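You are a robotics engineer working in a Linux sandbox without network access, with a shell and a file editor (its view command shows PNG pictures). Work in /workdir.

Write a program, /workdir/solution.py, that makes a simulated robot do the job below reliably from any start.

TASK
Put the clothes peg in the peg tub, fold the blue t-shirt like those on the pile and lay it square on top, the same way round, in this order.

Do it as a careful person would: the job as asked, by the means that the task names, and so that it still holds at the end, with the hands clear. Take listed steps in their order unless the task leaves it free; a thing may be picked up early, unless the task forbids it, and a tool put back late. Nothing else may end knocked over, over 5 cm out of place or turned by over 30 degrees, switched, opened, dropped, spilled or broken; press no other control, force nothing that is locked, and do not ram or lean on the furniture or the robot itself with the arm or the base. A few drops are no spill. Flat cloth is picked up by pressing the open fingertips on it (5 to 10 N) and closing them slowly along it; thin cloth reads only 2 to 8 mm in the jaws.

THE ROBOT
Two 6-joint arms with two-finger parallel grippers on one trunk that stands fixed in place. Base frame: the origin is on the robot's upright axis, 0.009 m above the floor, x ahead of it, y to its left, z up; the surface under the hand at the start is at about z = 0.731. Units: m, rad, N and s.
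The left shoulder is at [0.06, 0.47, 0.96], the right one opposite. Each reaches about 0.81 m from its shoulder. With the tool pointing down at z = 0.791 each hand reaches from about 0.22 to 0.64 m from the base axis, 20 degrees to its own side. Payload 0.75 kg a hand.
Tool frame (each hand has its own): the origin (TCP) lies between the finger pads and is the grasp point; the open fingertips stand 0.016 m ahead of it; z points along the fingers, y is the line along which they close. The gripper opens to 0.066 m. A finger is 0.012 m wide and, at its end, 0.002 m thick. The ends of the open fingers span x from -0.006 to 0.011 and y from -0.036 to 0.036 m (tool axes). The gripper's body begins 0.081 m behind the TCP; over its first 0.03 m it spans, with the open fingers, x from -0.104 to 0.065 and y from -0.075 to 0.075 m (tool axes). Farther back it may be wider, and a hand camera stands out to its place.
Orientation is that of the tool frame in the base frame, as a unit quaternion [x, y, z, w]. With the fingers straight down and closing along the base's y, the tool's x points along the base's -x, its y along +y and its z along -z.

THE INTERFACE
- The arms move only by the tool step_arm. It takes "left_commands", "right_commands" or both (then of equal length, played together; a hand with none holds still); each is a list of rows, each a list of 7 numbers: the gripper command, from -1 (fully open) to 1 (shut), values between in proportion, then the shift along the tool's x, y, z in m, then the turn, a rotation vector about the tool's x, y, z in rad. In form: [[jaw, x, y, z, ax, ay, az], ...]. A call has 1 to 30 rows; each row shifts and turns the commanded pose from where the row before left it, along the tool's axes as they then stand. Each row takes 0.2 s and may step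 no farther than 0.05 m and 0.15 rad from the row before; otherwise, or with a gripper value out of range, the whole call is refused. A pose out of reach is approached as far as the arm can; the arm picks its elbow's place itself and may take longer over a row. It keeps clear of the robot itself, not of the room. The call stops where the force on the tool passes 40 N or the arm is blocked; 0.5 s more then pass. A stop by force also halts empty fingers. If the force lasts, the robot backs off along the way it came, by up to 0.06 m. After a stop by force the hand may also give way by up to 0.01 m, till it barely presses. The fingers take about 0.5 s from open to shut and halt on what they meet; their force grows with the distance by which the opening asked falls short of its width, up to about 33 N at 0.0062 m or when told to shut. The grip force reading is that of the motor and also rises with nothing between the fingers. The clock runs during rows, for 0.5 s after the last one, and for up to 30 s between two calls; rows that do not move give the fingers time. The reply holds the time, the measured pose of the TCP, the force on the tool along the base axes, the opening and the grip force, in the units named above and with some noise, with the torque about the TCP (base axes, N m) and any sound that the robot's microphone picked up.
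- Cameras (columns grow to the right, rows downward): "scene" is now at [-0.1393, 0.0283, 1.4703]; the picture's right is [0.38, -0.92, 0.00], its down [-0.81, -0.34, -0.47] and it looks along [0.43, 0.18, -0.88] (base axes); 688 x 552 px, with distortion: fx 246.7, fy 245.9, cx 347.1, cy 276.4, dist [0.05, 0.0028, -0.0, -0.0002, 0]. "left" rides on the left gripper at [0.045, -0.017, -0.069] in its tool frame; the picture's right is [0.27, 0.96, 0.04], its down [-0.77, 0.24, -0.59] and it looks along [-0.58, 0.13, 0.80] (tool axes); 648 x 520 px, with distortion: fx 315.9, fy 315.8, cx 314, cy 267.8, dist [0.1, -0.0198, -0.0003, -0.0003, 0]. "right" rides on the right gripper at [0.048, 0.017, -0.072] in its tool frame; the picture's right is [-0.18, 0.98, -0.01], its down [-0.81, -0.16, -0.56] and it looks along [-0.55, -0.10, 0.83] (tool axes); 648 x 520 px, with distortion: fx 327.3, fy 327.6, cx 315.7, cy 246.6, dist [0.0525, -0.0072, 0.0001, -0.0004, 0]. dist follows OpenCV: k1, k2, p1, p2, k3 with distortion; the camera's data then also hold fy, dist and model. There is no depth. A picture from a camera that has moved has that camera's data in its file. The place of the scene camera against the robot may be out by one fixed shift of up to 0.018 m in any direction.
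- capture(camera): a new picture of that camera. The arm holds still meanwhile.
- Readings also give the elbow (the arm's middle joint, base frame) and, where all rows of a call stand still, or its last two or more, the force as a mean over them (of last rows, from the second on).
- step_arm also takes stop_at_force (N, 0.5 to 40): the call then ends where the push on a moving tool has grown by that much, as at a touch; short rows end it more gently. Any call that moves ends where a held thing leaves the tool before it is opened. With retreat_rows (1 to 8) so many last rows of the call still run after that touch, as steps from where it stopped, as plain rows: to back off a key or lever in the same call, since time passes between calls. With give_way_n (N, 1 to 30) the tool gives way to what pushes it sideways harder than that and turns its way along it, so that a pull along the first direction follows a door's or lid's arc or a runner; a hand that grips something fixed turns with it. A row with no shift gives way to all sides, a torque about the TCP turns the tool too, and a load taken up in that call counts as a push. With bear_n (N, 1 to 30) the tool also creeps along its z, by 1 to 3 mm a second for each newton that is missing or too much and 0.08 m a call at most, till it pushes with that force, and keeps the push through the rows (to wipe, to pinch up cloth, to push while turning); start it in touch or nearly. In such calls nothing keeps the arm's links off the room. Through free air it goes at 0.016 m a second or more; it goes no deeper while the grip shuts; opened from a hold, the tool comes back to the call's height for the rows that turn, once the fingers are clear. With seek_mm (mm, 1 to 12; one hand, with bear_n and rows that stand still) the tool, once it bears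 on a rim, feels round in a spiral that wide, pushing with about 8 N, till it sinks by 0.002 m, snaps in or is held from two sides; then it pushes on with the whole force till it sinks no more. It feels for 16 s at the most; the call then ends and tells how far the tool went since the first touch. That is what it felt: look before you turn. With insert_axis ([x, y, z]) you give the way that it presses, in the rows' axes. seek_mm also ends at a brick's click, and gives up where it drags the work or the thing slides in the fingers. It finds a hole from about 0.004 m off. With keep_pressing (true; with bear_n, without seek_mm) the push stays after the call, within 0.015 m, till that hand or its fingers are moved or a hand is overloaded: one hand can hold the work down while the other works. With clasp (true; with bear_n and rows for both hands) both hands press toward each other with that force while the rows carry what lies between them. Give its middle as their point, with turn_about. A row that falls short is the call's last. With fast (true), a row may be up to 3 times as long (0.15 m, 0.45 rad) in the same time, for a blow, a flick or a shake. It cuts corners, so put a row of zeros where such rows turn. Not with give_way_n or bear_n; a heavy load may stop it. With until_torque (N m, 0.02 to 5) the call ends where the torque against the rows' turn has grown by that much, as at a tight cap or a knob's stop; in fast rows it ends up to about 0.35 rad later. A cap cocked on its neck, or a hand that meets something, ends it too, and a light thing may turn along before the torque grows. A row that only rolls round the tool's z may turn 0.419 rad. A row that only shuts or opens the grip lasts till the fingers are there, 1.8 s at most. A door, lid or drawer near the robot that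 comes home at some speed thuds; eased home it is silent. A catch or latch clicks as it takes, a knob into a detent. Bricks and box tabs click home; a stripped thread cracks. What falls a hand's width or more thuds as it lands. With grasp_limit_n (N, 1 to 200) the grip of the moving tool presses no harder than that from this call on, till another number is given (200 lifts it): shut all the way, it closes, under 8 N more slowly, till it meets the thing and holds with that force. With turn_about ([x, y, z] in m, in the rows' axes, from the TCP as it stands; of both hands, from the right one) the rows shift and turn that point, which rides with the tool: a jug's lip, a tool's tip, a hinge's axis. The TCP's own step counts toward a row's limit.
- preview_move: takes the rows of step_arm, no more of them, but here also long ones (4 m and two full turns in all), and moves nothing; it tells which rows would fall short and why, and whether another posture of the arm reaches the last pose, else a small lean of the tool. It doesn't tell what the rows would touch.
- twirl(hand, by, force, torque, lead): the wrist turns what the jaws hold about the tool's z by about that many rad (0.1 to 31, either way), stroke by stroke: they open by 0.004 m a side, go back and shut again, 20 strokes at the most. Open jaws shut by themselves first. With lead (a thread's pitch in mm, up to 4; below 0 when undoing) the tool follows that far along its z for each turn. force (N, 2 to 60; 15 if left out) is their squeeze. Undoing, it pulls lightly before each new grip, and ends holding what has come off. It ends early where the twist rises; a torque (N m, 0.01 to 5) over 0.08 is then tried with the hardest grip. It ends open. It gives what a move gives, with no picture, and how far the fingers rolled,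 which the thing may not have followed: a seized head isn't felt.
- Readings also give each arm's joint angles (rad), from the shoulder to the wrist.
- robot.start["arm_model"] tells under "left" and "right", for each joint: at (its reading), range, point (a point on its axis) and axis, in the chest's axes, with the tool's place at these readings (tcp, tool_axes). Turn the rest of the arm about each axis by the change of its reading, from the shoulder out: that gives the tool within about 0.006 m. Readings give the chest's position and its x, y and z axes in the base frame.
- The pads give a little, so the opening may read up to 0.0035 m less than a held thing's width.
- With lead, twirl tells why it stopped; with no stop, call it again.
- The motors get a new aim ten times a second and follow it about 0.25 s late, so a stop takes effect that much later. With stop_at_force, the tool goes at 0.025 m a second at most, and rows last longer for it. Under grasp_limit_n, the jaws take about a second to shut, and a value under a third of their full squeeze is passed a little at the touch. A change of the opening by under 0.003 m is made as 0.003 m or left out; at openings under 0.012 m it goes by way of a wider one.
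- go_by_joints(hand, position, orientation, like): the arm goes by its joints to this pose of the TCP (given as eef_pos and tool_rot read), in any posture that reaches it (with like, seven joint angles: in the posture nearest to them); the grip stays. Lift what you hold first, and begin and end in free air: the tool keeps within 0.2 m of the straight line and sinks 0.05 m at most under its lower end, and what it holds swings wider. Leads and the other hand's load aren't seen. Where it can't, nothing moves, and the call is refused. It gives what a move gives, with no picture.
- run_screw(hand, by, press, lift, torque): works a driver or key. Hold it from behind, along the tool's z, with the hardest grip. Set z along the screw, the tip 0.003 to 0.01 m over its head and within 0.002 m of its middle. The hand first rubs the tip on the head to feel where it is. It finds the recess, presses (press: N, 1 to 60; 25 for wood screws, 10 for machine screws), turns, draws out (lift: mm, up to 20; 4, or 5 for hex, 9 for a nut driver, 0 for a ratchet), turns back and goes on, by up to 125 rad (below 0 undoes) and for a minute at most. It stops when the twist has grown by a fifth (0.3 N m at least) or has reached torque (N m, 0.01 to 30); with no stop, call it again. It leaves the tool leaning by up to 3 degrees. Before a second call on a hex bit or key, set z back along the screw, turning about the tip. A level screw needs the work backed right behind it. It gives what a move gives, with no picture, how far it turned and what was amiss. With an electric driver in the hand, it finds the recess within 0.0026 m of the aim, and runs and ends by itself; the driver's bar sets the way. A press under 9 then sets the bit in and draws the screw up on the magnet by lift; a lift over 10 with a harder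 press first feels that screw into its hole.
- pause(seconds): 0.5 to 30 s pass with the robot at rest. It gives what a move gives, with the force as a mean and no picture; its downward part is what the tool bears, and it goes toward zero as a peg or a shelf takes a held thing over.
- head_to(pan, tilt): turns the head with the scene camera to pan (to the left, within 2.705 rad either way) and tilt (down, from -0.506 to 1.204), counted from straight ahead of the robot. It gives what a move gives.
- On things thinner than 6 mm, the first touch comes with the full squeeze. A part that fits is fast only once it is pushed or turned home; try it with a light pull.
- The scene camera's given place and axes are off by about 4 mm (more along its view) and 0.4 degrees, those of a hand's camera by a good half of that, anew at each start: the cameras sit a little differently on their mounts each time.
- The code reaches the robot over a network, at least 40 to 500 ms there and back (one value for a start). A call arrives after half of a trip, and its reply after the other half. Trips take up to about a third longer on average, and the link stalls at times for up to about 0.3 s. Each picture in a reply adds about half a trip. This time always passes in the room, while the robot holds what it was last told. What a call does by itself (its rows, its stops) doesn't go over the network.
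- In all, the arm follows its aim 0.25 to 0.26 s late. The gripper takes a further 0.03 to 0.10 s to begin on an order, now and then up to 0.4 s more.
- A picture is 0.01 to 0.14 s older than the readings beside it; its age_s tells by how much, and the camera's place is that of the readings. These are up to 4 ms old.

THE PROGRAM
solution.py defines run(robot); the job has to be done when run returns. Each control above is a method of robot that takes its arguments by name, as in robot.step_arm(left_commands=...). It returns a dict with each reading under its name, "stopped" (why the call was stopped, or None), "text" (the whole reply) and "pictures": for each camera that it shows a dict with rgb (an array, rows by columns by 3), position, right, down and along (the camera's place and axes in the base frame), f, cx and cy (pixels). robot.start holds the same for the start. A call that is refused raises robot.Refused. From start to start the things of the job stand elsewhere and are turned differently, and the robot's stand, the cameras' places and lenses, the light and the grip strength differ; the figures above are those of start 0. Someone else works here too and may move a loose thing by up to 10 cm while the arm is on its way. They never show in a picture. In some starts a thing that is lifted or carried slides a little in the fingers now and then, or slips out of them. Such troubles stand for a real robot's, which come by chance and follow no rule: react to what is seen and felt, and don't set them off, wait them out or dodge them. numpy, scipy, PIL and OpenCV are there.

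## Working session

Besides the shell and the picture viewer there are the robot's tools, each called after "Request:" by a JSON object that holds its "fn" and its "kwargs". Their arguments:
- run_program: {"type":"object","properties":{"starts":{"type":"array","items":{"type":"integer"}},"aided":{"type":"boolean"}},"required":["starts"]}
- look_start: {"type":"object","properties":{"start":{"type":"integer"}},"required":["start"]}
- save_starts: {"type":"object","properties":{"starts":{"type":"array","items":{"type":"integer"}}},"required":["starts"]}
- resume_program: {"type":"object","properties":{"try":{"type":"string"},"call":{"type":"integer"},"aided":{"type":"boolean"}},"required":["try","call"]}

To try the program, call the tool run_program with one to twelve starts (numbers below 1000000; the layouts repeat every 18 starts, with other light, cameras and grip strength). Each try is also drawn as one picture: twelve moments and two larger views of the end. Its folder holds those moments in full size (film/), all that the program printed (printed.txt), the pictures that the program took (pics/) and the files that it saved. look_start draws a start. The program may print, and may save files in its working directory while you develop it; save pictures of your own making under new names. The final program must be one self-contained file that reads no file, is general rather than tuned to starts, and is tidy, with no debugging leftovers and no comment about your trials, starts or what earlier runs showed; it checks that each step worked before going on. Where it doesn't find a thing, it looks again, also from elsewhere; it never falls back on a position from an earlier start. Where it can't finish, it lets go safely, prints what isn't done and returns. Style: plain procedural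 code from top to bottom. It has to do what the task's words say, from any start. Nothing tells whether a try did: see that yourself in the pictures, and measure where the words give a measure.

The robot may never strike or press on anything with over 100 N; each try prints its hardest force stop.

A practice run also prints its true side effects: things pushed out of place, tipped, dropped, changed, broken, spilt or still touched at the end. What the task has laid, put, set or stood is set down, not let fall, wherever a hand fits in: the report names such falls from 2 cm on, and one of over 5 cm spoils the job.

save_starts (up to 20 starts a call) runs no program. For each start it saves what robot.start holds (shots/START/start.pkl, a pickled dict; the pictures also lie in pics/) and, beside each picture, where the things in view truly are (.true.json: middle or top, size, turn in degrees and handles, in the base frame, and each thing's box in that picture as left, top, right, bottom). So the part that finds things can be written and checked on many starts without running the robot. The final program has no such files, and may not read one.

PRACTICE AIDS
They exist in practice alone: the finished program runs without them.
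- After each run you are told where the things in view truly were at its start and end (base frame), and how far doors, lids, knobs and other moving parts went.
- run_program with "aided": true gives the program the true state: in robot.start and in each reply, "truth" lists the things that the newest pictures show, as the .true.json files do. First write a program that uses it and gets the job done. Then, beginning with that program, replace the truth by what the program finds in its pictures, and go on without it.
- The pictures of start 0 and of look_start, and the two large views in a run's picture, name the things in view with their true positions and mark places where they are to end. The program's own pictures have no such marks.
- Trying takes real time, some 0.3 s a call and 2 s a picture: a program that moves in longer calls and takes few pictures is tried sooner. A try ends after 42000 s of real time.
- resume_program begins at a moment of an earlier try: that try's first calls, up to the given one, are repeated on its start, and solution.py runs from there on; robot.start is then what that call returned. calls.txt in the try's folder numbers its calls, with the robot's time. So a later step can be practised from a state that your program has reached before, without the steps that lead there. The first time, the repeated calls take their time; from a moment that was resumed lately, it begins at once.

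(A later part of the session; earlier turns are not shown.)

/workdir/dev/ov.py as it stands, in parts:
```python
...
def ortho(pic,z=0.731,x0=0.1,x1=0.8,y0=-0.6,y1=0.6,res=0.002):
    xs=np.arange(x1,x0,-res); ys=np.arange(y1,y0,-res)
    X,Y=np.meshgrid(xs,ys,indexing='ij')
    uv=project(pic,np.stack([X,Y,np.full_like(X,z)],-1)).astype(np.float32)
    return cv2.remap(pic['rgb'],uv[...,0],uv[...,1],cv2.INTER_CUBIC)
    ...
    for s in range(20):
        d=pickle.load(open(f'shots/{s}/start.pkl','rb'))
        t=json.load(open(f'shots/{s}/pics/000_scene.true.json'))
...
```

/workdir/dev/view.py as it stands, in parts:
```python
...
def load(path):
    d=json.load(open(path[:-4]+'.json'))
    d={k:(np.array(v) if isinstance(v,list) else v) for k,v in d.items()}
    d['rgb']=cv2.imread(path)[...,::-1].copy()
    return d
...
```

View /workdir/dev/t.png

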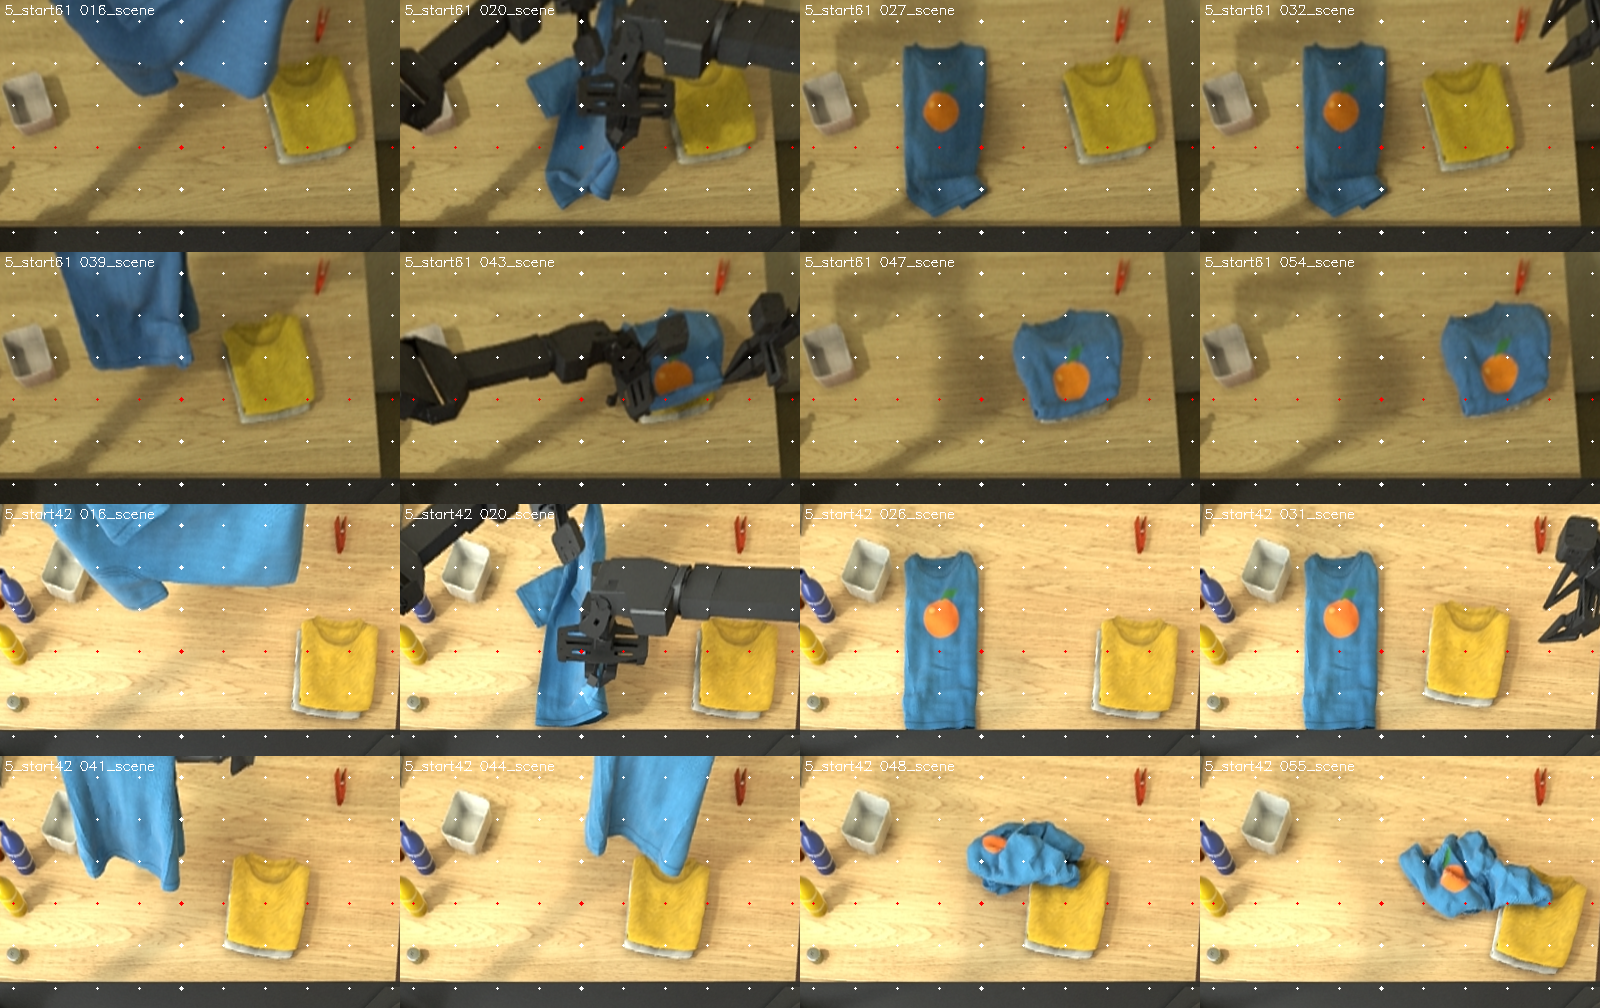

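View /workdir/dev/ov0.png

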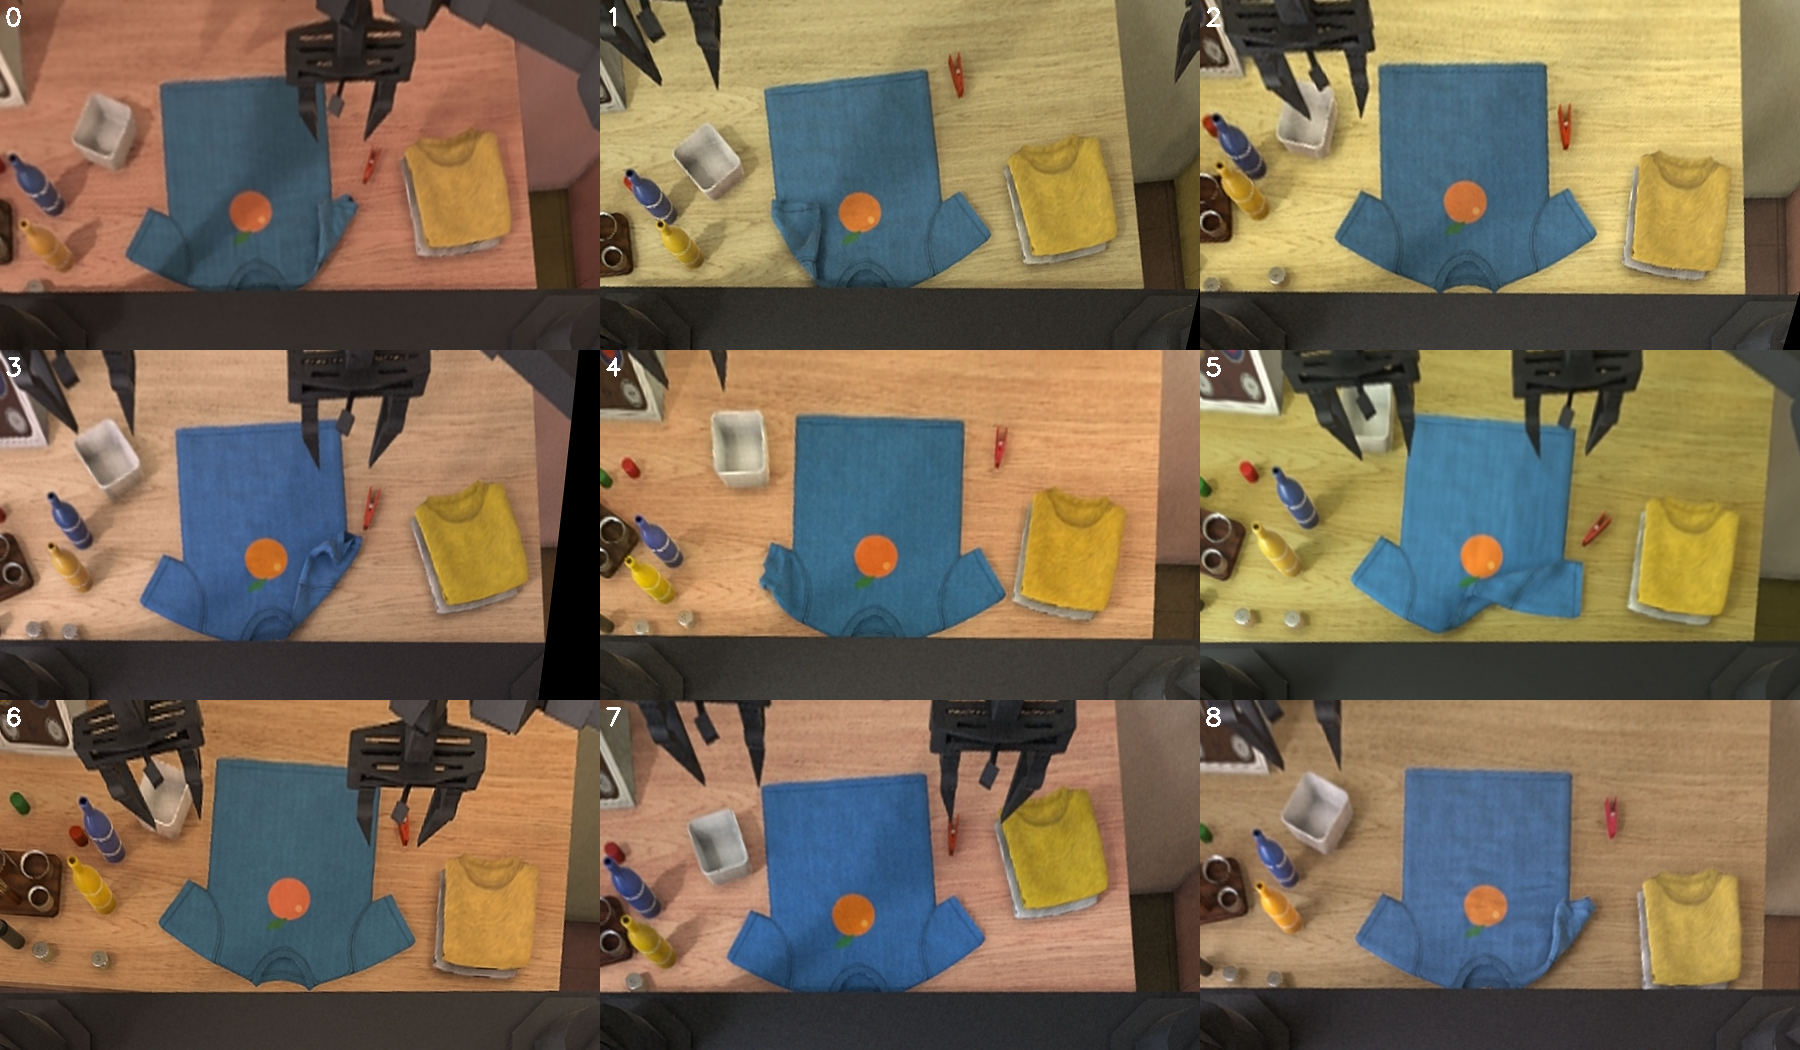

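View /workdir/dev/ov1.png

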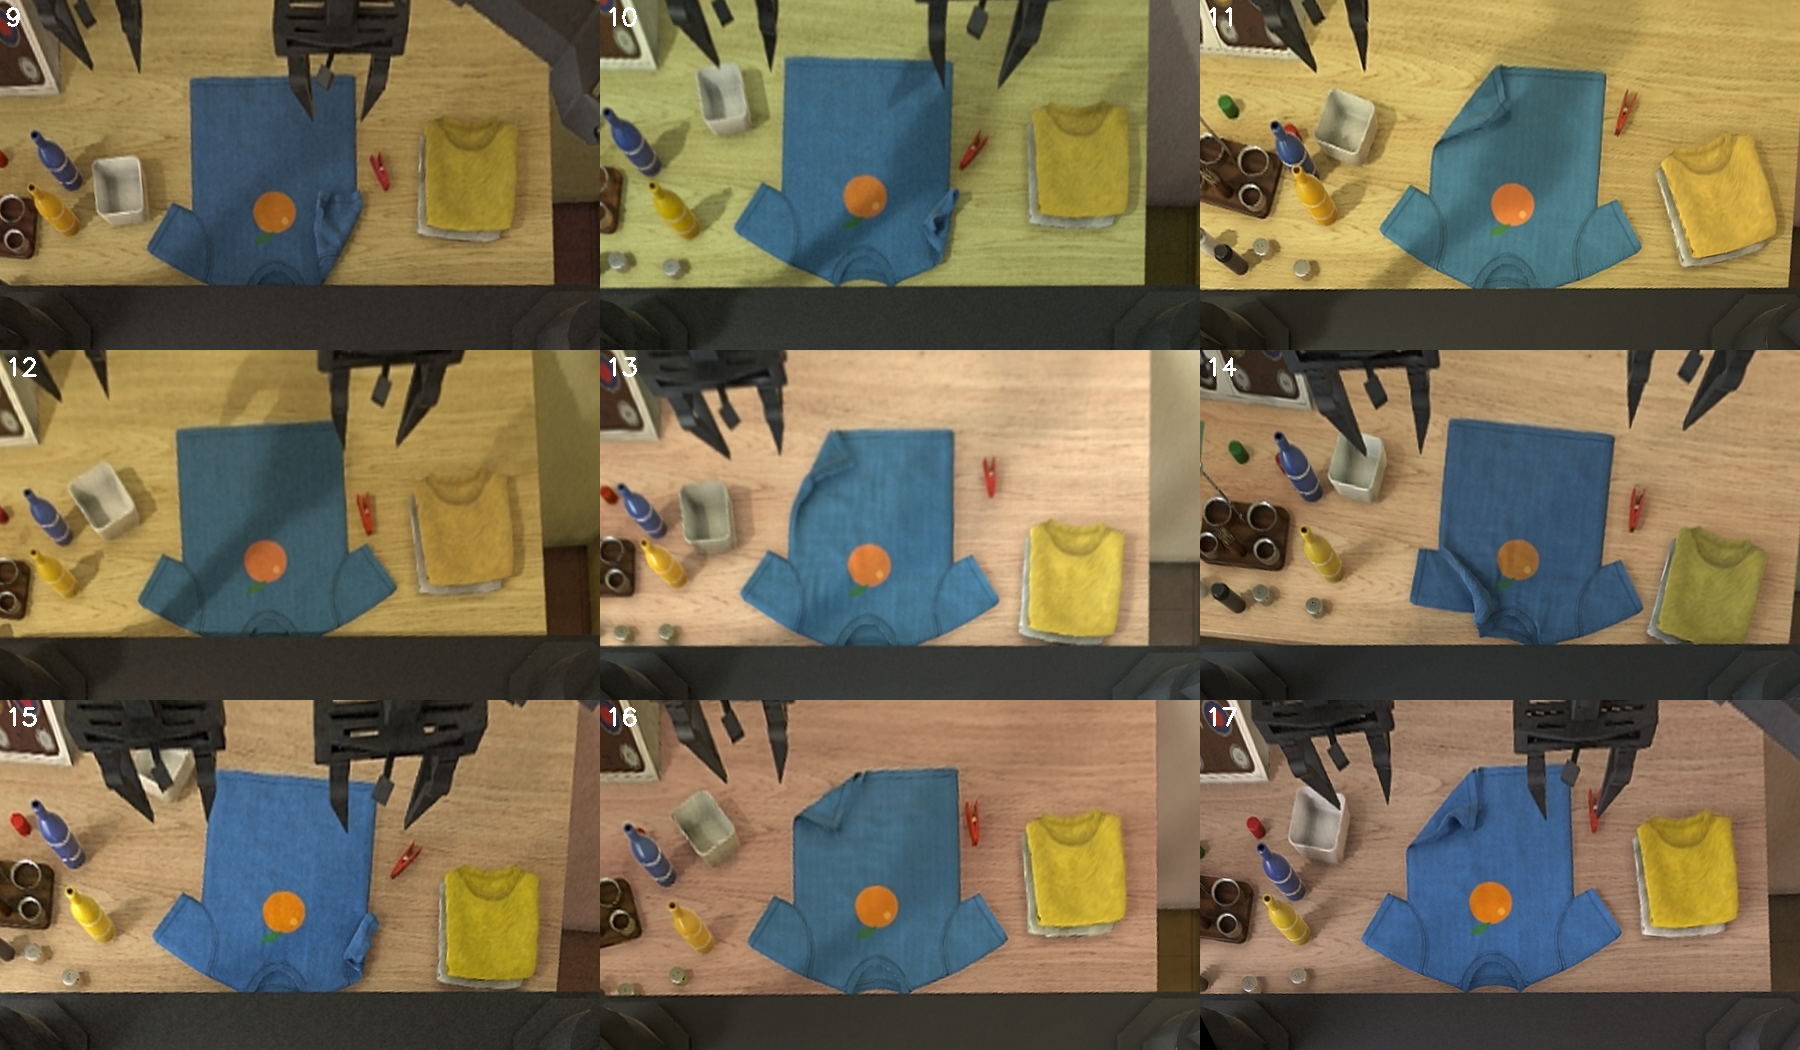

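```bash
cd /workdir && cat runs/0*/log.txt | grep '!' | sed -E 's/[-0-9.]+/N/g' | sort | uniq -c | sort -rn | cut -c1-330 | head -14; cat dev/planC.py; python3 - <<'E'
import pickle,json,numpy as np
d=pickle.load(open('shots/0/start.pkl','rb')); print([k for k in d]); print([k for k in d['pictures']['left']])
for s in range(18):
    T=json.load(open(f'shots/{s}/pics/000_scene.true.json'))['things']
    tub=[t for t in T if t['name']=='peg tub' and 'centre' in t][0]; peg=[t for t in T if t['name']=='clothes peg'][0]
    o=sorted([(round(float(np.hypot(*(np.array(t['centre'])-tub['centre'])[:2])),3),t['name'][:8],np.round((np.array(t['centre'])-tub['centre'])[:2],2).tolist(),round(t['foot_top_z'][1]-tub['foot_top_z'][0],3)) for t in T if 'centre' in t and 'foot_top_z' in t and t is not tub])[:2]
    print(s,np.round(tub['centre'][:2],2),tub['yaw'],tub['size'],'peg',peg['yaw'],peg['size'],o)
print([t for t in T if t['name'] in('peg tub','blue t-shirt','clothes peg','folded yellow t-shirt')])
E
```

```text
     47     ! stops so far: N, the hardest at N N
     28     ! right hand out of reach, approached as far as the arm can: row N (row N: the arm would meet the robot's body; short by N m and N rad)
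     15     ! left hand out of reach, approached as far as the arm can: row N (row N: joint N at its end (N is at the shoulder); short by N m and N rad)
     10     ! right hand out of reach, approached as far as the arm can: row N (row N: joint N at its end (N is at the shoulder); short by N m and N rad)
      8     ! right hand out of reach, approached as far as the arm can: row N (row N: the arm is stretched; short by N m and N rad)
      8     ! cannot fit left [ N N  N]
      7     ! right hand out of reach, approached as far as the arm can: row N (row N: the arm would meet the other arm; short by N m and N rad)
      7     ! left hand out of reach, approached as far as the arm can: row N (row N: the arm would meet the other arm; short by N m and N rad)
      7     ! left hand out of reach, approached as far as the arm can: row N (row N: the arm can't take that pose from this posture; short by N m and N rad)
      6     ! stopped in row N (left hand): the force on the tool passed its limit at N N (the readings are from after the stop); the commanded pose is now the measured one
      6     ! cannot fit left [ N N  N     ]
      5     ! left hand out of reach, approached as far as the arm can: row N (row N: the arm is stretched; short by N m and N rad)
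      3     ! cannot fit right [N N N     ]
      3     ! cannot fit left [ N N   N     ]

def run(robot):
    init(robot); head(); park(); r=snap('scene')
    t = thing('blue t-shirt',r); zt = thing('clothes peg',r)['foot_top_z'][0]
    n=np.array(t['neck']); c=np.array(t['centre']); p=n+unit(c-n)*.16; p[2]=zt
    out=[]
    for h,s in (('right',1),('left',-1)):
        for i,(yaw,lean,ld) in enumerate([(60,12,60),(90,30,90),(0,15,60),(55,45,55),(180,30,45)]):
            R=fit(h,p,down(s*yaw,lean,s*ld))
            move('o',quiet=True,**{h:[(p+UP*.08,fit(h,p+UP*.08,R),.066),(p+UP*.035,fit(h,p+UP*.035,R))]})
            press(5,**{h:p}); z=pose(h)[0][2]-low(pose(h)[1],.066)-zt
            unpress(); move('u',quiet=True,**{h:[(p+UP*.02,)]})
            q=snap(h)['pictures'][h]
            out.append((h,i,z,pose(h)[0],pose(h)[1].as_quat(),q))
        park([h])
    pickle.dump((zt,t,r['pictures']['scene'],out),open('cal.pkl','wb'))
['stopped', 'text', 'time_s', 'left_eef_pos', 'left_tool_rot', 'left_ft_force', 'left_moment', 'left_gripper_width', 'left_grip_force', 'left_joint angles', 'left_elbow', 'right_eef_pos', 'right_tool_rot', 'right_ft_force', 'right_moment', 'right_gripper_width', 'right_grip_force', 'right_joint angles', 'right_elbow', 'chest position', 'chest axes', 'head pan, tilt', 'pictures', 'arm_model']
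['position', 'right', 'down', 'along', 'f', 'cx', 'cy', 'fy', 'dist', 'model', 'age_s', 'rgb']
0 [0.52 0.37] -113.0 [0.087, 0.108, 0.042] peg -20.0 [0.07, 0.02, 0.017] [(0.17, 'vinegar ', [-0.12, 0.12], 0.112), (0.232, 'red cap', [-0.05, 0.23], 0.023)]
1 [0.46 0.38] -50.0 [0.097, 0.106, 0.037] peg 12.0 [0.074, 0.021, 0.017] [(0.13, 'vinegar ', [-0.09, 0.1], 0.106), (0.162, 'red cap', [-0.03, 0.16], 0.021)]
2 [0.54 0.37] -102.0 [0.09, 0.119, 0.037] peg 3.0 [0.079, 0.022, 0.016] [(0.138, 'vinegar ', [-0.08, 0.12], 0.111), (0.191, 'oil bott', [-0.16, 0.11], 0.111)]
3 [0.56 0.37] -56.0 [0.093, 0.111, 0.039] peg -14.0 [0.078, 0.022, 0.016] [(0.152, 'vinegar ', [-0.14, 0.07], 0.103), (0.234, 'oil bott', [-0.22, 0.07], 0.103)]
4 [0.57 0.3 ] -87.0 [0.097, 0.117, 0.04] peg -7.0 [0.07, 0.02, 0.015] [(0.224, 'red cap', [-0.02, 0.22], 0.019), (0.241, 'vinegar ', [-0.19, 0.15], 0.098)]
5 [0.65 0.26] -93.0 [0.095, 0.115, 0.037] peg -42.0 [0.072, 0.021, 0.016] [(0.223, 'vinegar ', [-0.18, 0.13], 0.105), (0.261, 'red cap', [-0.1, 0.24], 0.021)]
6 [0.59 0.27] -111.0 [0.087, 0.111, 0.041] peg 8.0 [0.077, 0.022, 0.017] [(0.137, 'vinegar ', [-0.08, 0.11], 0.109), (0.186, 'red cap', [-0.06, 0.18], 0.022)]
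7 [0.49 0.35] -72.0 [0.094, 0.109, 0.039] peg -3.0 [0.071, 0.02, 0.017] [(0.184, 'vinegar ', [-0.1, 0.16], 0.112), (0.235, 'oil bott', [-0.2, 0.12], 0.112)]
8 [0.55 0.36] -119.0 [0.095, 0.109, 0.042] peg 4.0 [0.071, 0.02, 0.016] [(0.125, 'vinegar ', [-0.1, 0.07], 0.102), (0.126, 'red cap', [-0.06, 0.11], 0.021)]
9 [0.4  0.35] -85.0 [0.092, 0.108, 0.041] peg 21.0 [0.07, 0.02, 0.017] [(0.121, 'vinegar ', [0.04, 0.11], 0.104), (0.129, 'oil bott', [-0.05, 0.12], 0.104)]
10 [0.57 0.34] -81.0 [0.085, 0.105, 0.039] peg -36.0 [0.075, 0.021, 0.017] [(0.191, 'vinegar ', [-0.1, 0.16], 0.112), (0.245, 'oil bott', [-0.23, 0.08], 0.112)]
11 [0.51 0.29] -111.0 [0.093, 0.105, 0.042] peg -19.0 [0.079, 0.022, 0.016] [(0.114, 'red cap', [0.0, 0.11], 0.023), (0.114, 'vinegar ', [-0.07, 0.09], 0.112)]
12 [0.47 0.37] -57.0 [0.092, 0.109, 0.041] peg 12.0 [0.077, 0.022, 0.016] [(0.108, 'vinegar ', [-0.04, 0.1], 0.101), (0.173, 'oil bott', [-0.15, 0.09], 0.101)]
13 [0.46 0.37] -84.0 [0.089, 0.111, 0.043] peg 5.0 [0.071, 0.02, 0.017] [(0.118, 'vinegar ', [-0.0, 0.12], 0.099), (0.126, 'oil bott', [-0.1, 0.08], 0.099)]
14 [0.56 0.27] -105.0 [0.087, 0.104, 0.04] peg -9.0 [0.078, 0.022, 0.018] [(0.107, 'vinegar ', [-0.03, 0.1], 0.11), (0.199, 'oil bott', [-0.19, 0.06], 0.11)]Traceback (most recent call last):
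  File "<stdin>", line 5, in <module>
IndexError: list index out of range
```

```bash
cd /workdir && grep -B2 "robot's body" runs/0*/log.txt | grep -v '!' | grep ' r \[' | cut -c1-110 | head -8; grep -B2 "other arm" runs/0*/log.txt | grep -v '!' | cut -c1-110 | head -6;  cat runs/0*/log.txt | grep '!' | grep -v -E "reach|cannot|stops so" | sed -E 's/[-0-9.]+/N/g' | sort | uniq -c | sort -rn | cut -c1-330 | head; cat runs/015_start61/log.txt | cut -c1-150 | grep -v moment; cat /tmp/cal.py
```

```text
runs/008_start12/log.txt- 88 touch*  t125.5 r [248 -69 737] e [-5 -6 -2] 1.4 Fz 5.9 w 65.7 s0.450
runs/008_start7/log.txt- 94 touch*  t168.8 r [248 -17 742] e [-2 -5  2] 0.8 Fz 0.7 w 66.0 s0.496
runs/008_start7/log.txt- 96 feel*   t171.1 r [248 -17 741] e [0 0 6] 0.0 Fz 0.1 w 66.0 s0.494
runs/008_start7/log.txt- 97 feel*   t172.1 r [248 -17 741] e [0 0 3] 0.0 Fz 0.9 w 66.0 s0.493
runs/008_start7/log.txt- 98 feel*   t173.3 r [248 -17 741] e [0 0 3] 0.0 Fz 0.6 w 66.0 s0.493
runs/008_start7/log.txt- 99 feel*   t174.5 r [248 -17 741] e [0 0 3] 0.0 Fz 0.5 w 66.0 s0.493
runs/008_start7/log.txt- 99 press4  t174.5 r [248 -17 741] e [0 0 0] 0.0 Fz 0.5 w 66.0 s0.493
runs/013_start20/log.txt- 30 over*   t 50.7 r [180 -46 832] e [ 18 -65  62] 9.5 Fz 2.1 w 42.5 s0.500
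runs/013_start20/log.txt- 15 over*   t 33.9 l [333 -14 825] e [ 52 132  55] 8.5 Fz 1.6 w 38.6 s0.589
runs/013_start20/log.txt- 15 over*   t 33.9 r [ 301 -121  823] e [  60 -131   53] 4.9 Fz -0.9 w 42.1 s0.521
runs/013_start20/log.txt- 16 touch*  t 34.6 l [335 -13 824] e [ 55 133  81] 0.3 Fz -0.8 w 44.1 s0.609
runs/013_start20/log.txt- 16 touch*  t 34.6 r [ 304 -122  823] e [  62 -132   82] 0.4 Fz 1.6 w 44.9 s0.527
--
runs/013_start20/log.txt- 25 fold*   t 42.5 l [331 -27 804] e [  6 -10  45] 7.2 Fz -2.4 w 0.0 s0.490
      6     ! stopped in row N (left hand): the force on the tool passed its limit at N N (the readings are from after the stop); the commanded pose is now the measured one
      2     ! stopped in row N (right hand): the held thing left the tool; the commanded pose is now the measured one
      2     ! stopped in row N (right hand): the force on the tool passed its limit at N N (the readings are from after the stop); the commanded pose is now the measured one
      2     ! stopped in row N (left hand): the arm was blocked (hand on the other arm); the commanded pose is now the measured one
      1     ! heard: thud, thud
from hem 0.09000000000000001
   pose left [ 0.247 -0.012  0.739] (0, -5)
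   pose right [0.561 0.011 0.739] (25, 35)
  7 press0  t 18.8 l [243 -11 742] e [-4  1  0] 1.1 Fz 12.1 w 45.1 s0.524
  7 press0  t 18.8 r [560  10 739] e [-1 -1 -6] 0.9 Fz 7.9 w 44.2 s0.580
  8 close   t 24.5 l [245 -14 742] e [-2 -3  0] 0.5 Fz 9.3 w 7.0 s0.524
  8 close   t 24.5 r [560  10 739] e [-1 -1 -6] 0.9 Fz 6.9 w 4.8 s0.580
  9 up      t 26.1 l [246 -15 776] e [-1 -3 -3] 0.6 Fz -1.8 w 3.2 s0.525
  9 up      t 26.1 r [560  11 772] e [-1  1 -7] 0.3 Fz -1.4 w 4.5 s0.579
 10 lift    t 32.1 l [ 440  158 1141] e [ 0 -2  2] 0.7 Fz -2.9 w 3.2 s0.590
 10 lift    t 32.1 r [ 440 -159 1138] e [ 0  1 -1] 1.1 Fz 0.9 w 4.2 s0.590
   shirt c [438, -10, 1026] own [[437, -172, 1035], [459, -177, 876], [473, 103, 819], [421, 93, 999]] neck [432, 182, 1068] top 1.158 open 0.14 corne
 12 turn    t 36.3 l [ 622  157 1117] e [ 3 -8 -2] 0.5 Fz 1.7 w 3.2 s0.592
 12 turn    t 36.3 r [ 305  156 1118] e [ 5 -9 -1] 0.5 Fz -2.1 w 3.5 s0.590
 13 lay1    t 40.0 l [617 -71 898] e [-2 -6 -1] 0.9 Fz -0.2 w 3.2 s0.591
 13 lay1    t 40.0 r [301 -68 896] e [ 1 -3 -3] 0.5 Fz -0.5 w 2.6 s0.496
   shirt c [453, -29, 806] own [[271, -49, 797], [265, 36, 740], [576, 124, 740], [555, -30, 757]] neck [639, -45, 842] top 0.912 open 0.41 corners [[
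 15 lay2    t 43.6 l [623 157 763] e [ 4 -8  4] 0.5 Fz 1.3 w 3.2 s0.592
 15 lay2    t 43.6 r [305 161 757] e [ 5 -4 -2] 0.6 Fz 0.9 w 2.6 s0.591
 17 off     t 49.7 l [504 247 919] e [ 4 -3 -1] 0.5 Fz 0.5 w 30.1 s0.522
 17 off     t 49.7 r [ 331 -101  917] e [ 1 -1 -3] 0.4 Fz 0.9 w 30.4 s0.491
   shirt c [454, 88, 746] own [[270, 93, 740], [264, 35, 740], [576, 122, 740], [554, 31, 744]] neck [644, 100, 740] top 0.778 open 0.49 corners [[635
 21 push    t 60.8 r [ 490 -292  746] e [ 0 -4 -6] 0.6 Fz -1.1 w 65.9 s0.456
pile [0.473, -0.202, 0.77] -77.0 [0.472, -0.196, 0.749]
 25 press0  t 68.9 l [433 144 748] e [ 2 -2  1] 0.3 Fz 11.3 w 54.1 s0.430
 25 press0  t 68.9 r [427  10 740] e [-4 -4 -8] 1.3 Fz 7.2 w 53.8 s0.529
 26 close   t 74.6 l [436 143 748] e [ 5 -3  1] 0.3 Fz 11.0 w 6.7 s0.430
 26 close   t 74.6 r [429  12 740] e [-2 -2 -8] 0.8 Fz 4.8 w 5.4 s0.529
 27 half    t 77.5 l [ 433  153 1043] e [ 2 -7  4] 0.9 Fz -0.8 w 6.4 s0.465
 27 half    t 77.5 r [ 428    4 1036] e [-3  4 -3] 0.7 Fz -2.8 w 2.6 s0.540
   shirt c [433, 87, 950] own [[429, 144, 841], [404, -6, 862], [433, 61, 862], [433, 79, 900]] neck [449, 110, 842] top 1.057 open 0.12 corners [[469
 29 over    t 80.8 l [ 561 -106 1046] e [-1 -6  6] 0.9 Fz -0.7 w 6.4 s0.591
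 29 over    t 80.8 r [ 597 -252 1043] e [-2  4  3] 0.4 Fz -1.7 w 2.6 s0.592
 30 down    t 85.3 l [ 355 -153  814] e [ 3 -6  9] 1.0 Fz -0.1 w 6.4 s0.564
 30 down    t 85.3 r [ 392 -302  808] e [3 1 3] 0.6 Fz 0.5 w 2.6 s0.360
   shirt c [447, -200, 795] own [[522, -127, 787], [513, -297, 785], [527, -221, 781], [483, -192, 788]] neck [553, -152, 782] top 0.829 open 0.31 cor
   shirt c [446, -198, 793] own [[522, -126, 787], [513, -296, 785], [527, -221, 781], [484, -191, 788]] neck [553, -151, 782] top 0.821 open 0.32 cor
 35 push0*  t 95.5 r [441 -84 894] e [ -4 -15 112] 3.6 Fz 0.9 w 65.6 s0.612
    ! right hand out of reach, approached as far as the arm can: row 12 (row 12: the arm is stretched; short by 0.018 m and 0.052 rad)
 36 push*   t 97.8 r [447 -72 776] e [-24 122  24] 1.0 Fz -0.1 w 65.6 s0.530
    ! right hand out of reach, approached as far as the arm can: row 8 (row 8: joint 2 at its end (1 is at the shoulder); short by 0.018 m and 0.0 rad
   shirt c [462, -260, 792] own [[539, -184, 787], [530, -358, 785], [544, -282, 781], [502, -253, 787]] neck [569, -212, 782] top 0.821 open 0.32 cor
import pickle,glob,numpy as np,cv2,sys
sys.path.insert(0,'dev')
from ov import *
from scipy import ndimage as nd, optimize as op
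def disc(pic,z,c,res=.001,half=.08):
    im=ortho(pic,z,c[0]-half,c[0]+half,c[1]-half,c[1]+half,res).astype(float)+1
    t=(im[...,2]-im[...,0])/(im[...,2]+im[...,0]); rg=(im[...,0]-im[...,1])/(im[...,0]+im[...,1])
    o=(t<-.25)&(rg>.12)&(im[...,0]>60); b=t>.15
    e=o&~nd.binary_erosion(o)&nd.binary_dilation(b,iterations=3 if pic['position'][2]<1.2 else 12)
    i,j=np.nonzero(e); P=np.c_[c[0]+half-i*res,c[1]+half-j*res]
    r=op.least_squares(lambda q:np.hypot(*(P-q[:2]).T)-q[2],np.r_[P.mean(0),.04],loss='soft_l1',f_scale=.001).x
    im=(im-1).astype(np.uint8); im[e]=255
    return r,im
G=[]
for f in sorted(glob.glob('runs/019_*/cal.pkl')):
    zt,t,sc,out=pickle.load(open(f,'rb'))
    c,im=disc(sc,zt+.004,out[0][3]); ims=[im]
    o=np.array(t['own_corners']); hem=(o[0]+o[1])[:2]/2; u=np.array(t['neck'][:2])-hem; u/=np.linalg.norm(u)
    print(f[5:17],'scene: along,across,r',np.round([(c[:2]-hem)@u*1e3,np.cross(u,c[:2]-hem)*1e3,c[2]*1e3]))
    s=''
    for h,i,z,p,q,pic in out:
        r,im=disc(pic,zt+.004+z,c); ims.append(im)
        s+=' %s(%3.0f%4.0f%4.0f r%2.0f)'%(h[0],*((r[:2]-c[:2])*1e3),z*1e3,r[2]*1e3)+('\n' if i==4 else '')
    print(s,end=''); G.append(np.hstack([x[:160,:160] for x in ims]))
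cv2.imwrite('dev/t.png',np.vstack(G[:3])[...,::-1])
```

```bash
cd /workdir && cat > /tmp/tubc.py <<'E'
import pickle,json,glob,sys,numpy as np,cv2
sys.path.insert(0,'dev')
from ov import *
rows=[];ims=[]
for s in list(range(20))+list(range(100,160)):
    d=pickle.load(open(f'shots/{s}/start.pkl','rb'));p=d['pictures']['scene']
    T=json.load(open(f'shots/{s}/pics/000_scene.true.json'))['things']
    tub=[t for t in T if t['name']=='peg tub' and 'centre' in t]
    if not tub: continue
    c=tub[0]['centre'];z=tub[0]['foot_top_z'][1]
    im=ortho(p,z,c[0]-.12,c[0]+.12,c[1]-.12,c[1]+.12)[:120,:120];f=im.astype(float)+1
    t=(f[...,2]-f[...,0])/(f[...,2]+f[...,0])
    tb=ortho(p,z-.04,.25,.75,-.5,.5).astype(float)+1; tt=(tb[...,2]-tb[...,0])/(tb[...,2]+tb[...,0]); m=(tt<0.05)&(tb.sum(-1)>200); T0=np.median(tt[m]); L=np.median(tb.sum(-1)[m])
    ins=t[45:75,45:75]
    rows.append((s,T0,np.percentile(tt[m],95),np.percentile(ins,10),np.median(ins),np.percentile(ins,90),np.percentile(f[45:75,45:75].sum(-1),10)/L))
    ims.append((np.median(ins)-T0,np.vstack([im,np.repeat(np.clip((t-T0)*600+60,0,255).astype(np.uint8)[...,None],3,2)])))
R=np.array(rows);np.set_printoptions(precision=2,suppress=True,linewidth=150)
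print(R[np.argsort(R[:,4]-R[:,1])][[0,1,2,3,4,5,6,30,-2,-1]]);print(R.min(0),R.max(0))
ims.sort(key=lambda a:a[0]);ims=[i[1] for i in ims]
cv2.imwrite('dev/t.png',np.vstack([np.hstack(ims[:12]),np.hstack(ims[12::5][:12])])[...,::-1])
E
python3 /tmp/tubc.py
```

```text
[[111.    -0.26  -0.13  -0.21  -0.18  -0.17   0.62]
 [ 13.    -0.21  -0.13  -0.14  -0.12  -0.1    0.44]
 [107.    -0.23  -0.1   -0.14  -0.12  -0.07   0.58]
 [152.    -0.21  -0.11  -0.12  -0.1   -0.05   0.72]
 [ 19.    -0.26  -0.15  -0.17  -0.15  -0.12   0.66]
 [140.    -0.2   -0.08  -0.14  -0.09  -0.06   0.28]
 [159.    -0.19  -0.06  -0.11  -0.07  -0.01   0.29]
 [135.    -0.32  -0.16  -0.16  -0.14  -0.13   0.7 ]
 [139.    -0.46  -0.23  -0.18  -0.16  -0.14   0.56]
 [  5.    -0.37  -0.09  -0.1   -0.06  -0.03   0.35]]
[ 0.   -0.46 -0.23 -0.21 -0.18 -0.17  0.18] [159.    -0.18  -0.03  -0.01   0.02   0.06   0.95]
```

View /workdir/dev/t.png

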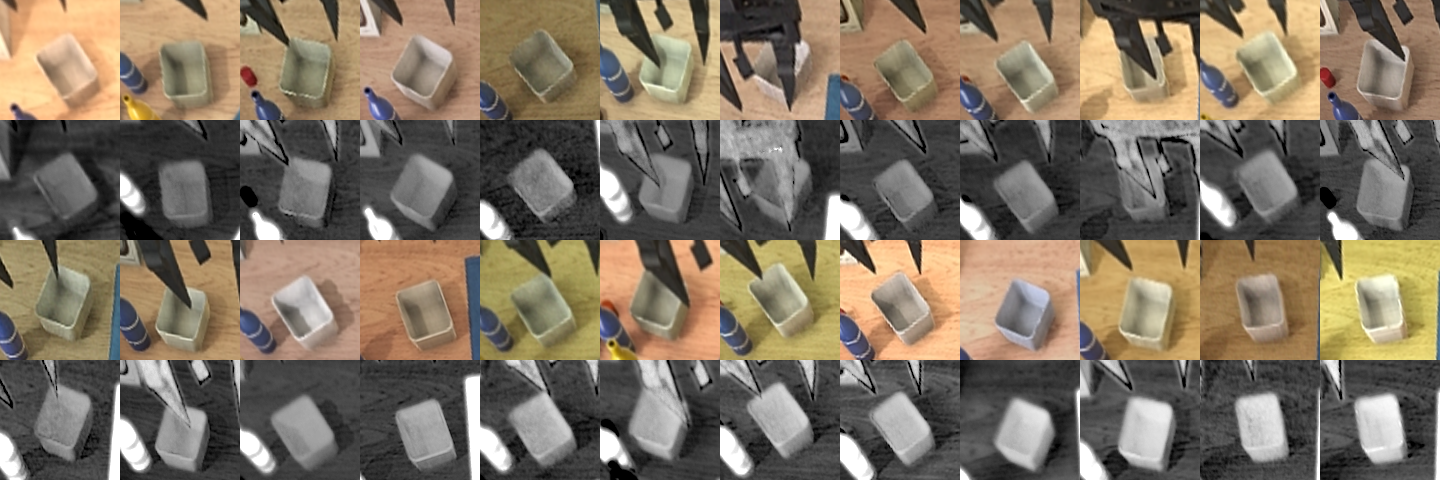

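```bash
mkdir -p /workdir/src && cd /workdir && cat > src/a_vision.py <<'E'
# ---------------------------------------------------------------- seeing

def top_view(picture, height):
    """The picture redrawn on the level plane at this base height; columns run along x, rows along y."""
    rays = np.dstack([GRID, np.full(GRID.shape[:2], height)]) - picture["position"]
    depth = np.maximum(rays @ picture["along"], 1e-3)
    x, y = rays @ picture["right"] / depth, rays @ picture["down"] / depth
    radius2 = np.minimum(x * x + y * y, 3.5)
    gain = 1 + picture["dist"][0] * radius2 + picture["dist"][1] * radius2 ** 2
    columns = np.float32(x * gain * picture["f"] + picture["cx"])
    rows = np.float32(y * gain * picture["fy"] + picture["cy"])
    rgb = cv2.GaussianBlur(np.float32(picture["rgb"]), (0, 0), 0.5)
    return cv2.remap(rgb, columns, rows, cv2.INTER_LINEAR) + 1


def tint(view, more, less):
    """How far one colour channel outweighs another, from -1 to 1, whatever the brightness."""
    return (view[..., more] - view[..., less]) / (view[..., more] + view[..., less])


def sample(image, points):
    """Values of a top view's map at points in metres."""
    cells = (np.asarray(points) - GRID[0, 0]) / CELL
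    return ndimage.map_coordinates(np.float32(image), [cells[..., 1], cells[..., 0]], order=1)


def within(point, radius):
    return np.linalg.norm(GRID - point[:2], axis=-1) < radius


def largest(mask):
    labels, count = ndimage.label(mask)
    return labels == 1 + np.argmax(np.bincount(labels.ravel())[1:]) if count else mask


def table_colour(view):
    bare = WORK_AREA & (tint(view, BLUE, RED) < -0.05) & (view.sum(-1) > 120)
    return np.median(view[bare], axis=0)


def shirt_mask(view):
    """Where the blue shirt lies, with its print."""
    blueness = tint(view, BLUE, RED)
    core = largest(ndimage.binary_opening((blueness > 0.12) & (view[..., BLUE] > 45), iterations=2))
    if core.sum() * CELL ** 2 < 0.008:
        return None
    half_covered = tint(np.median(view[core], axis=0) + table_colour(view), BLUE, RED)
    mask = ndimage.binary_dilation(core, iterations=3) & (blueness > half_covered)
    return ndimage.binary_fill_holes(mask)


def find_print(view, near, radius):
    """The middle of the shirt's round orange print, from its border with the blue."""
    blueness = tint(view, BLUE, RED)
    orange = (blueness < -0.2) & (tint(view, RED, GREEN) > 0.1) & (view[..., RED] > 50) & within(near, radius)
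    orange = largest(ndimage.binary_opening(orange, iterations=2))
    rim = orange & ~ndimage.binary_erosion(orange) & ndimage.binary_dilation(blueness > 0.15, iterations=5)
    points = GRID[rim]
    if len(points) < 45:
        return None
    fit = optimize.least_squares(lambda c: np.linalg.norm(points - c[:2], axis=1) - c[2],
                                 [*points.mean(0), 0.04], loss="cauchy", f_scale=0.0015)
    return fit.x[:2] if 0.03 < fit.x[2] < 0.05 and np.median(np.abs(fit.fun)) < 0.002 else None


def on_shirt(shirt, points):
    """Table places of points given from the hem's middle: toward the collar, and to the left of that."""
    return shirt["hem"] + turned(np.asarray(points) * shirt["scale"], shirt["heading"])


def find_shirt(view):
    """Fits the outline of a flat t-shirt to the blue area."""
    mask = shirt_mask(view)
    if mask is None:
        return None
    outside = (ndimage.distance_transform_edt(~mask) - ndimage.distance_transform_edt(mask)) * CELL
    corners = np.vstack([HALF_OUTLINE, HALF_OUTLINE[::-1] * [1, -1]])
    outline = np.vstack([np.linspace(a, b, int(np.linalg.norm(b - a) / 0.01) + 1, endpoint=False)
                         for a, b in zip(corners, corners[1:])])
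    outline = outline[outline[:, 0] < 0.42]

    def as_shirt(values):
        return {"hem": values[:2], "heading": values[2], "scale": values[3], "mask": mask, "outside": outside}

    def gaps(values):
        return np.append(sample(outside, on_shirt(as_shirt(values), outline)), 0.1 * (values[3] - 1))

    fits = []
    for heading in range(0, 360, 30):
        values = [*(GRID[mask].mean(0) - 0.24 * direction(heading)), heading, 1]
        for tolerance in (0.015, 0.003):
            fit = optimize.least_squares(gaps, values, loss="cauchy", f_scale=tolerance, max_nfev=20,
                                         x_scale=[0.01, 0.01, 3, 0.03], diff_step=1e-3)
            values = fit.x
        if 0.88 < values[3] < 1.12:
            fits.append((np.mean(np.abs(fit.fun) < 0.006), tuple(values)))
    if not fits:
        return None
    match, values = max(fits)
    return {**as_shirt(np.array(values)), "match": match}


def find_peg(view, area):
    """A thin red thing of a peg's length: its middle and the heading of its long side."""
    redness = tint(view, RED, GREEN) * (view[..., RED] > 40)
    disc = cv2.getStructuringElement(cv2.MORPH_ELLIPSE, (19, 19))
    ground = np.maximum(cv2.morphologyEx(redness, cv2.MORPH_OPEN, disc), -0.05)
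    labels, _ = ndimage.label(ndimage.binary_closing((redness - ground > 0.2) & area, iterations=2))
    found = []
    for label in np.flatnonzero(np.bincount(labels.ravel())[1:] > 80) + 1:
        points = GRID[labels == label]
        along = np.linalg.eigh(np.cov(points.T))[1][:, 1]
        heading = (heading_of(along) + 90) % 180 - 90
        low, high = np.percentile(turned(points, -heading), [0.5, 99.5], axis=0)
        length, width = high - low
        if 0.045 < length < 0.1 and width < min(0.042, 0.6 * length):
            found.append((np.percentile(redness[labels == label], 80) - 5 * abs(length - 0.074),
                          {"middle": turned((low + high) / 2, heading), "heading": heading}))
    return max(found, key=lambda entry: entry[0])[1] if found else None


def box_template(size, heading, foot_shift, wall_level, margin):
    """How a box shows in a top view drawn at the height of its top, with the walls that face the camera."""
    half = int((np.hypot(*size) / 2 + margin + 0.015) / CELL)
    top = turned(np.array([[1, 1], [-1, 1], [-1, -1], [1, -1]]) * size / 2, heading)
    fine = np.zeros((4 * (2 * half + 1),) * 2, np.float32)
    for points, level in ((np.vstack([top, top + foot_shift]), wall_level), (top, 1.0)):
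        cv2.fillConvexPoly(fine, cv2.convexHull(np.int32(np.round(4 * (points / CELL + half) + 1.5))), level)
    template = cv2.resize(fine, None, fx=0.25, fy=0.25, interpolation=cv2.INTER_AREA)
    return template, np.float32(ndimage.distance_transform_edt(template == 0) * CELL < margin)


def find_box(score, size, lens, wall_height, wall_level):
    """The box that best explains a score map; lens is the camera's place, its z counted from the box's top."""
    inner, outer = (cv2.blur(score, (int(width / CELL),) * 2) for width in (0.8 * min(size), 1.7 * max(size)))
    blobs = (inner - outer) * WORK_AREA
    padded = cv2.copyMakeBorder(score, 150, 150, 150, 150, cv2.BORDER_REPLICATE)

    def match(near, heading, sides, reach):
        foot_shift = (lens[:2] - near) * wall_height / (lens[2] + wall_height)
        template, weight = box_template(sides, heading, foot_shift, wall_level, 0.014)
        column, row = np.int32(np.round((near - GRID[0, 0]) / CELL)) + 150
        span = len(template) // 2 + reach
        window = padded[row - span:row + span + 1, column - span:column + span + 1]
        result = cv2.matchTemplate(window, template, cv2.TM_CCOEFF_NORMED, mask=weight)
        _, quality, _, cell = cv2.minMaxLoc(np.nan_to_num(result, posinf=0, neginf=0))
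        middle = GRID[0, 0] + CELL * (np.array([column, row]) - 150 + cell - reach)
        return {"match": quality, "middle": middle, "heading": heading, "size": sides}

    def best(boxes):
        return max(boxes, key=lambda box: box["match"])

    boxes = []
    for _ in range(3):
        near = GRID.reshape(-1, 2)[np.argmax(blobs)]
        blobs = blobs * ~within(near, min(size))
        boxes += [match(near, heading, size, 15) for heading in range(-90, 90, 10)]
    box = best(boxes)
    for step in (3, 1):
        box = best(match(box["middle"], box["heading"] + step * k, box["size"], 3) for k in range(-3, 4))
        box = best(match(box["middle"], box["heading"], size * [a, b], 3)
                   for a in (0.94, 0.97, 1, 1.03, 1.06) for b in (0.94, 0.97, 1, 1.03, 1.06))
    return box if box["match"] > 0.7 else None


def find_tub(picture, table):
    view = top_view(picture, table + TUB_HEIGHT)
    blueness = tint(view, BLUE, RED)
    paleness = np.clip(blueness - tint(table_colour(view), BLUE, RED), -0.03, 0.35)
    paleness[ndimage.binary_dilation(blueness > 0.15, iterations=4)] = 0
    return find_box(paleness, TUB_SIZE, picture["position"] - UP * (table + TUB_HEIGHT), TUB_HEIGHT, 0.55)


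def find_pile(picture, table):
    view = top_view(picture, table + PILE_HEIGHT)
    yellowness = np.clip(tint(view, GREEN, BLUE) - tint(table_colour(view), GREEN, BLUE), 0, 0.5)
    return find_box(yellowness, PILE_SIZE, picture["position"] - UP * (table + PILE_HEIGHT), PILE_HEIGHT / 2, 0.9)


E
cat > src/0_head.py <<'E'
"""Puts the clothes peg in its tub, folds the blue t-shirt and lays it on the pile."""

import re

import cv2
import numpy as np
from scipy import ndimage, optimize
from scipy.spatial.transform import Rotation

RED, GREEN, BLUE = 0, 1, 2
UP = np.array([0.0, 0.0, 1.0])

CELL = 0.002
GRID = np.stack(np.meshgrid(np.arange(0.10, 0.90, CELL), np.arange(-0.70, 0.70, CELL)), axis=-1)
WORK_AREA = (GRID[..., 0] > 0.22) & (GRID[..., 0] < 0.80) & (np.abs(GRID[..., 1]) < 0.54)

TUB_SIZE, TUB_HEIGHT = np.array([0.109, 0.091]), 0.04
PILE_SIZE, PILE_HEIGHT = np.array([0.229, 0.189]), 0.041
HALF_OUTLINE = np.array([[0, 0], [0, 0.166], [0.27, 0.166], [0.255, 0.2], [0.347, 0.252],
                         [0.41, 0.15], [0.455, 0.058], [0.435, 0]])


def direction(heading):
    return np.array([np.cos(np.radians(heading)), np.sin(np.radians(heading))])


def heading_of(vector):
    return np.degrees(np.arctan2(vector[1], vector[0]))


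def turned(points, heading):
    cos, sin = direction(heading)
    return np.asarray(points) @ np.array([[cos, sin], [-sin, cos]])


E
cat > dev/tv.py <<'E'
import pickle,json,time,sys
exec(open('src/0_head.py').read()+open('src/a_vision.py').read())
np.set_printoptions(precision=1,suppress=True,linewidth=170)
from multiprocessing import Pool
def one(s):
    cv2.setNumThreads(1)
    d=pickle.load(open(f'shots/{s}/start.pkl','rb'));p=d['pictures']['scene']
    T={t['name']:t for t in json.load(open(f'shots/{s}/pics/000_scene.true.json'))['things'] if 'centre' in t}
    zt=T['folded white t-shirt']['foot_top_z'][0]; N=np.nan; o=[s]; t0=time.process_time()
    v=top_view(p,zt+.004); sh=find_shirt(v); t1=time.process_time()
    pr=find_print(v,on_shirt(sh,[.28,0]),.09)
    q=turned(pr-sh['hem'],-sh['heading'])*1000 if pr is not None else [N,N]
    o+=[sh['match']*100,sh['scale']*100,sh['heading'],*q]
    w=lambda a:(a+90)%180-90
    for name,r,dy in(('clothes peg',find_peg(top_view(p,zt+.01),WORK_AREA),0),('peg tub',find_tub(p,zt),90),('folded yellow t-shirt',find_pile(p,zt),90)):
        t=T.get(name)
        o+=[*((r['middle']-t['centre'][:2])*1000),w(r['heading']-t['yaw']-dy),100*r.get('match',0)] if r and t else [N]*4
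    return o+[10*(t1-t0),10*(time.process_time()-t1)]+list(r['size']*1000 if r else [N,N])
R=np.array(Pool(4).map(one,list(range(20))+list(range(100,160))))
np.save('/tmp/R.npy',R)
print('s match scale head pr_a pr_b | peg x y h - | tub x y h m | pile x y h m | t t size')
for q in (0,5,50,95,100): print(np.round(np.nanpercentile(R,q,axis=0)).astype(int))
for n,c in(('print',4),('peg',6),('tub',10),('pile',14)):
    print(n,'missing',R[np.isnan(R[:,c]),0].astype(int), 'bad',R[(np.abs(R[:,c:c+2]).max(1)>25)|(np.abs(R[:,c+2])>10),0].astype(int) if c>4 else '')
E
nproc; time python3 dev/tv.py
```

```text
2multiprocessing.pool.RemoteTraceback: 
"""
Traceback (most recent call last):
  File "/workdir/dev/tv.py", line 9, in one
    zt=T['folded white t-shirt']['foot_top_z'][0]; N=np.nan; o=[s]; t0=time.process_time()
       ~^^^^^^^^^^^^^^^^^^^^^^^^
KeyError: 'folded white t-shirt'
"""

The above exception was the direct cause of the following exception:

Traceback (most recent call last):
  File "/workdir/dev/tv.py", line 19, in <module>
    R=np.array(Pool(4).map(one,list(range(20))+list(range(100,160))))
               ~~~~~~~~~~~^^^^^^^^^^^^^^^^^^^^^^^^^^^^^^^^^^^^^^^^^^
KeyError: 'folded white t-shirt'

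real	1m3.068s
user	2m3.124s
sys	0m0.766s
```

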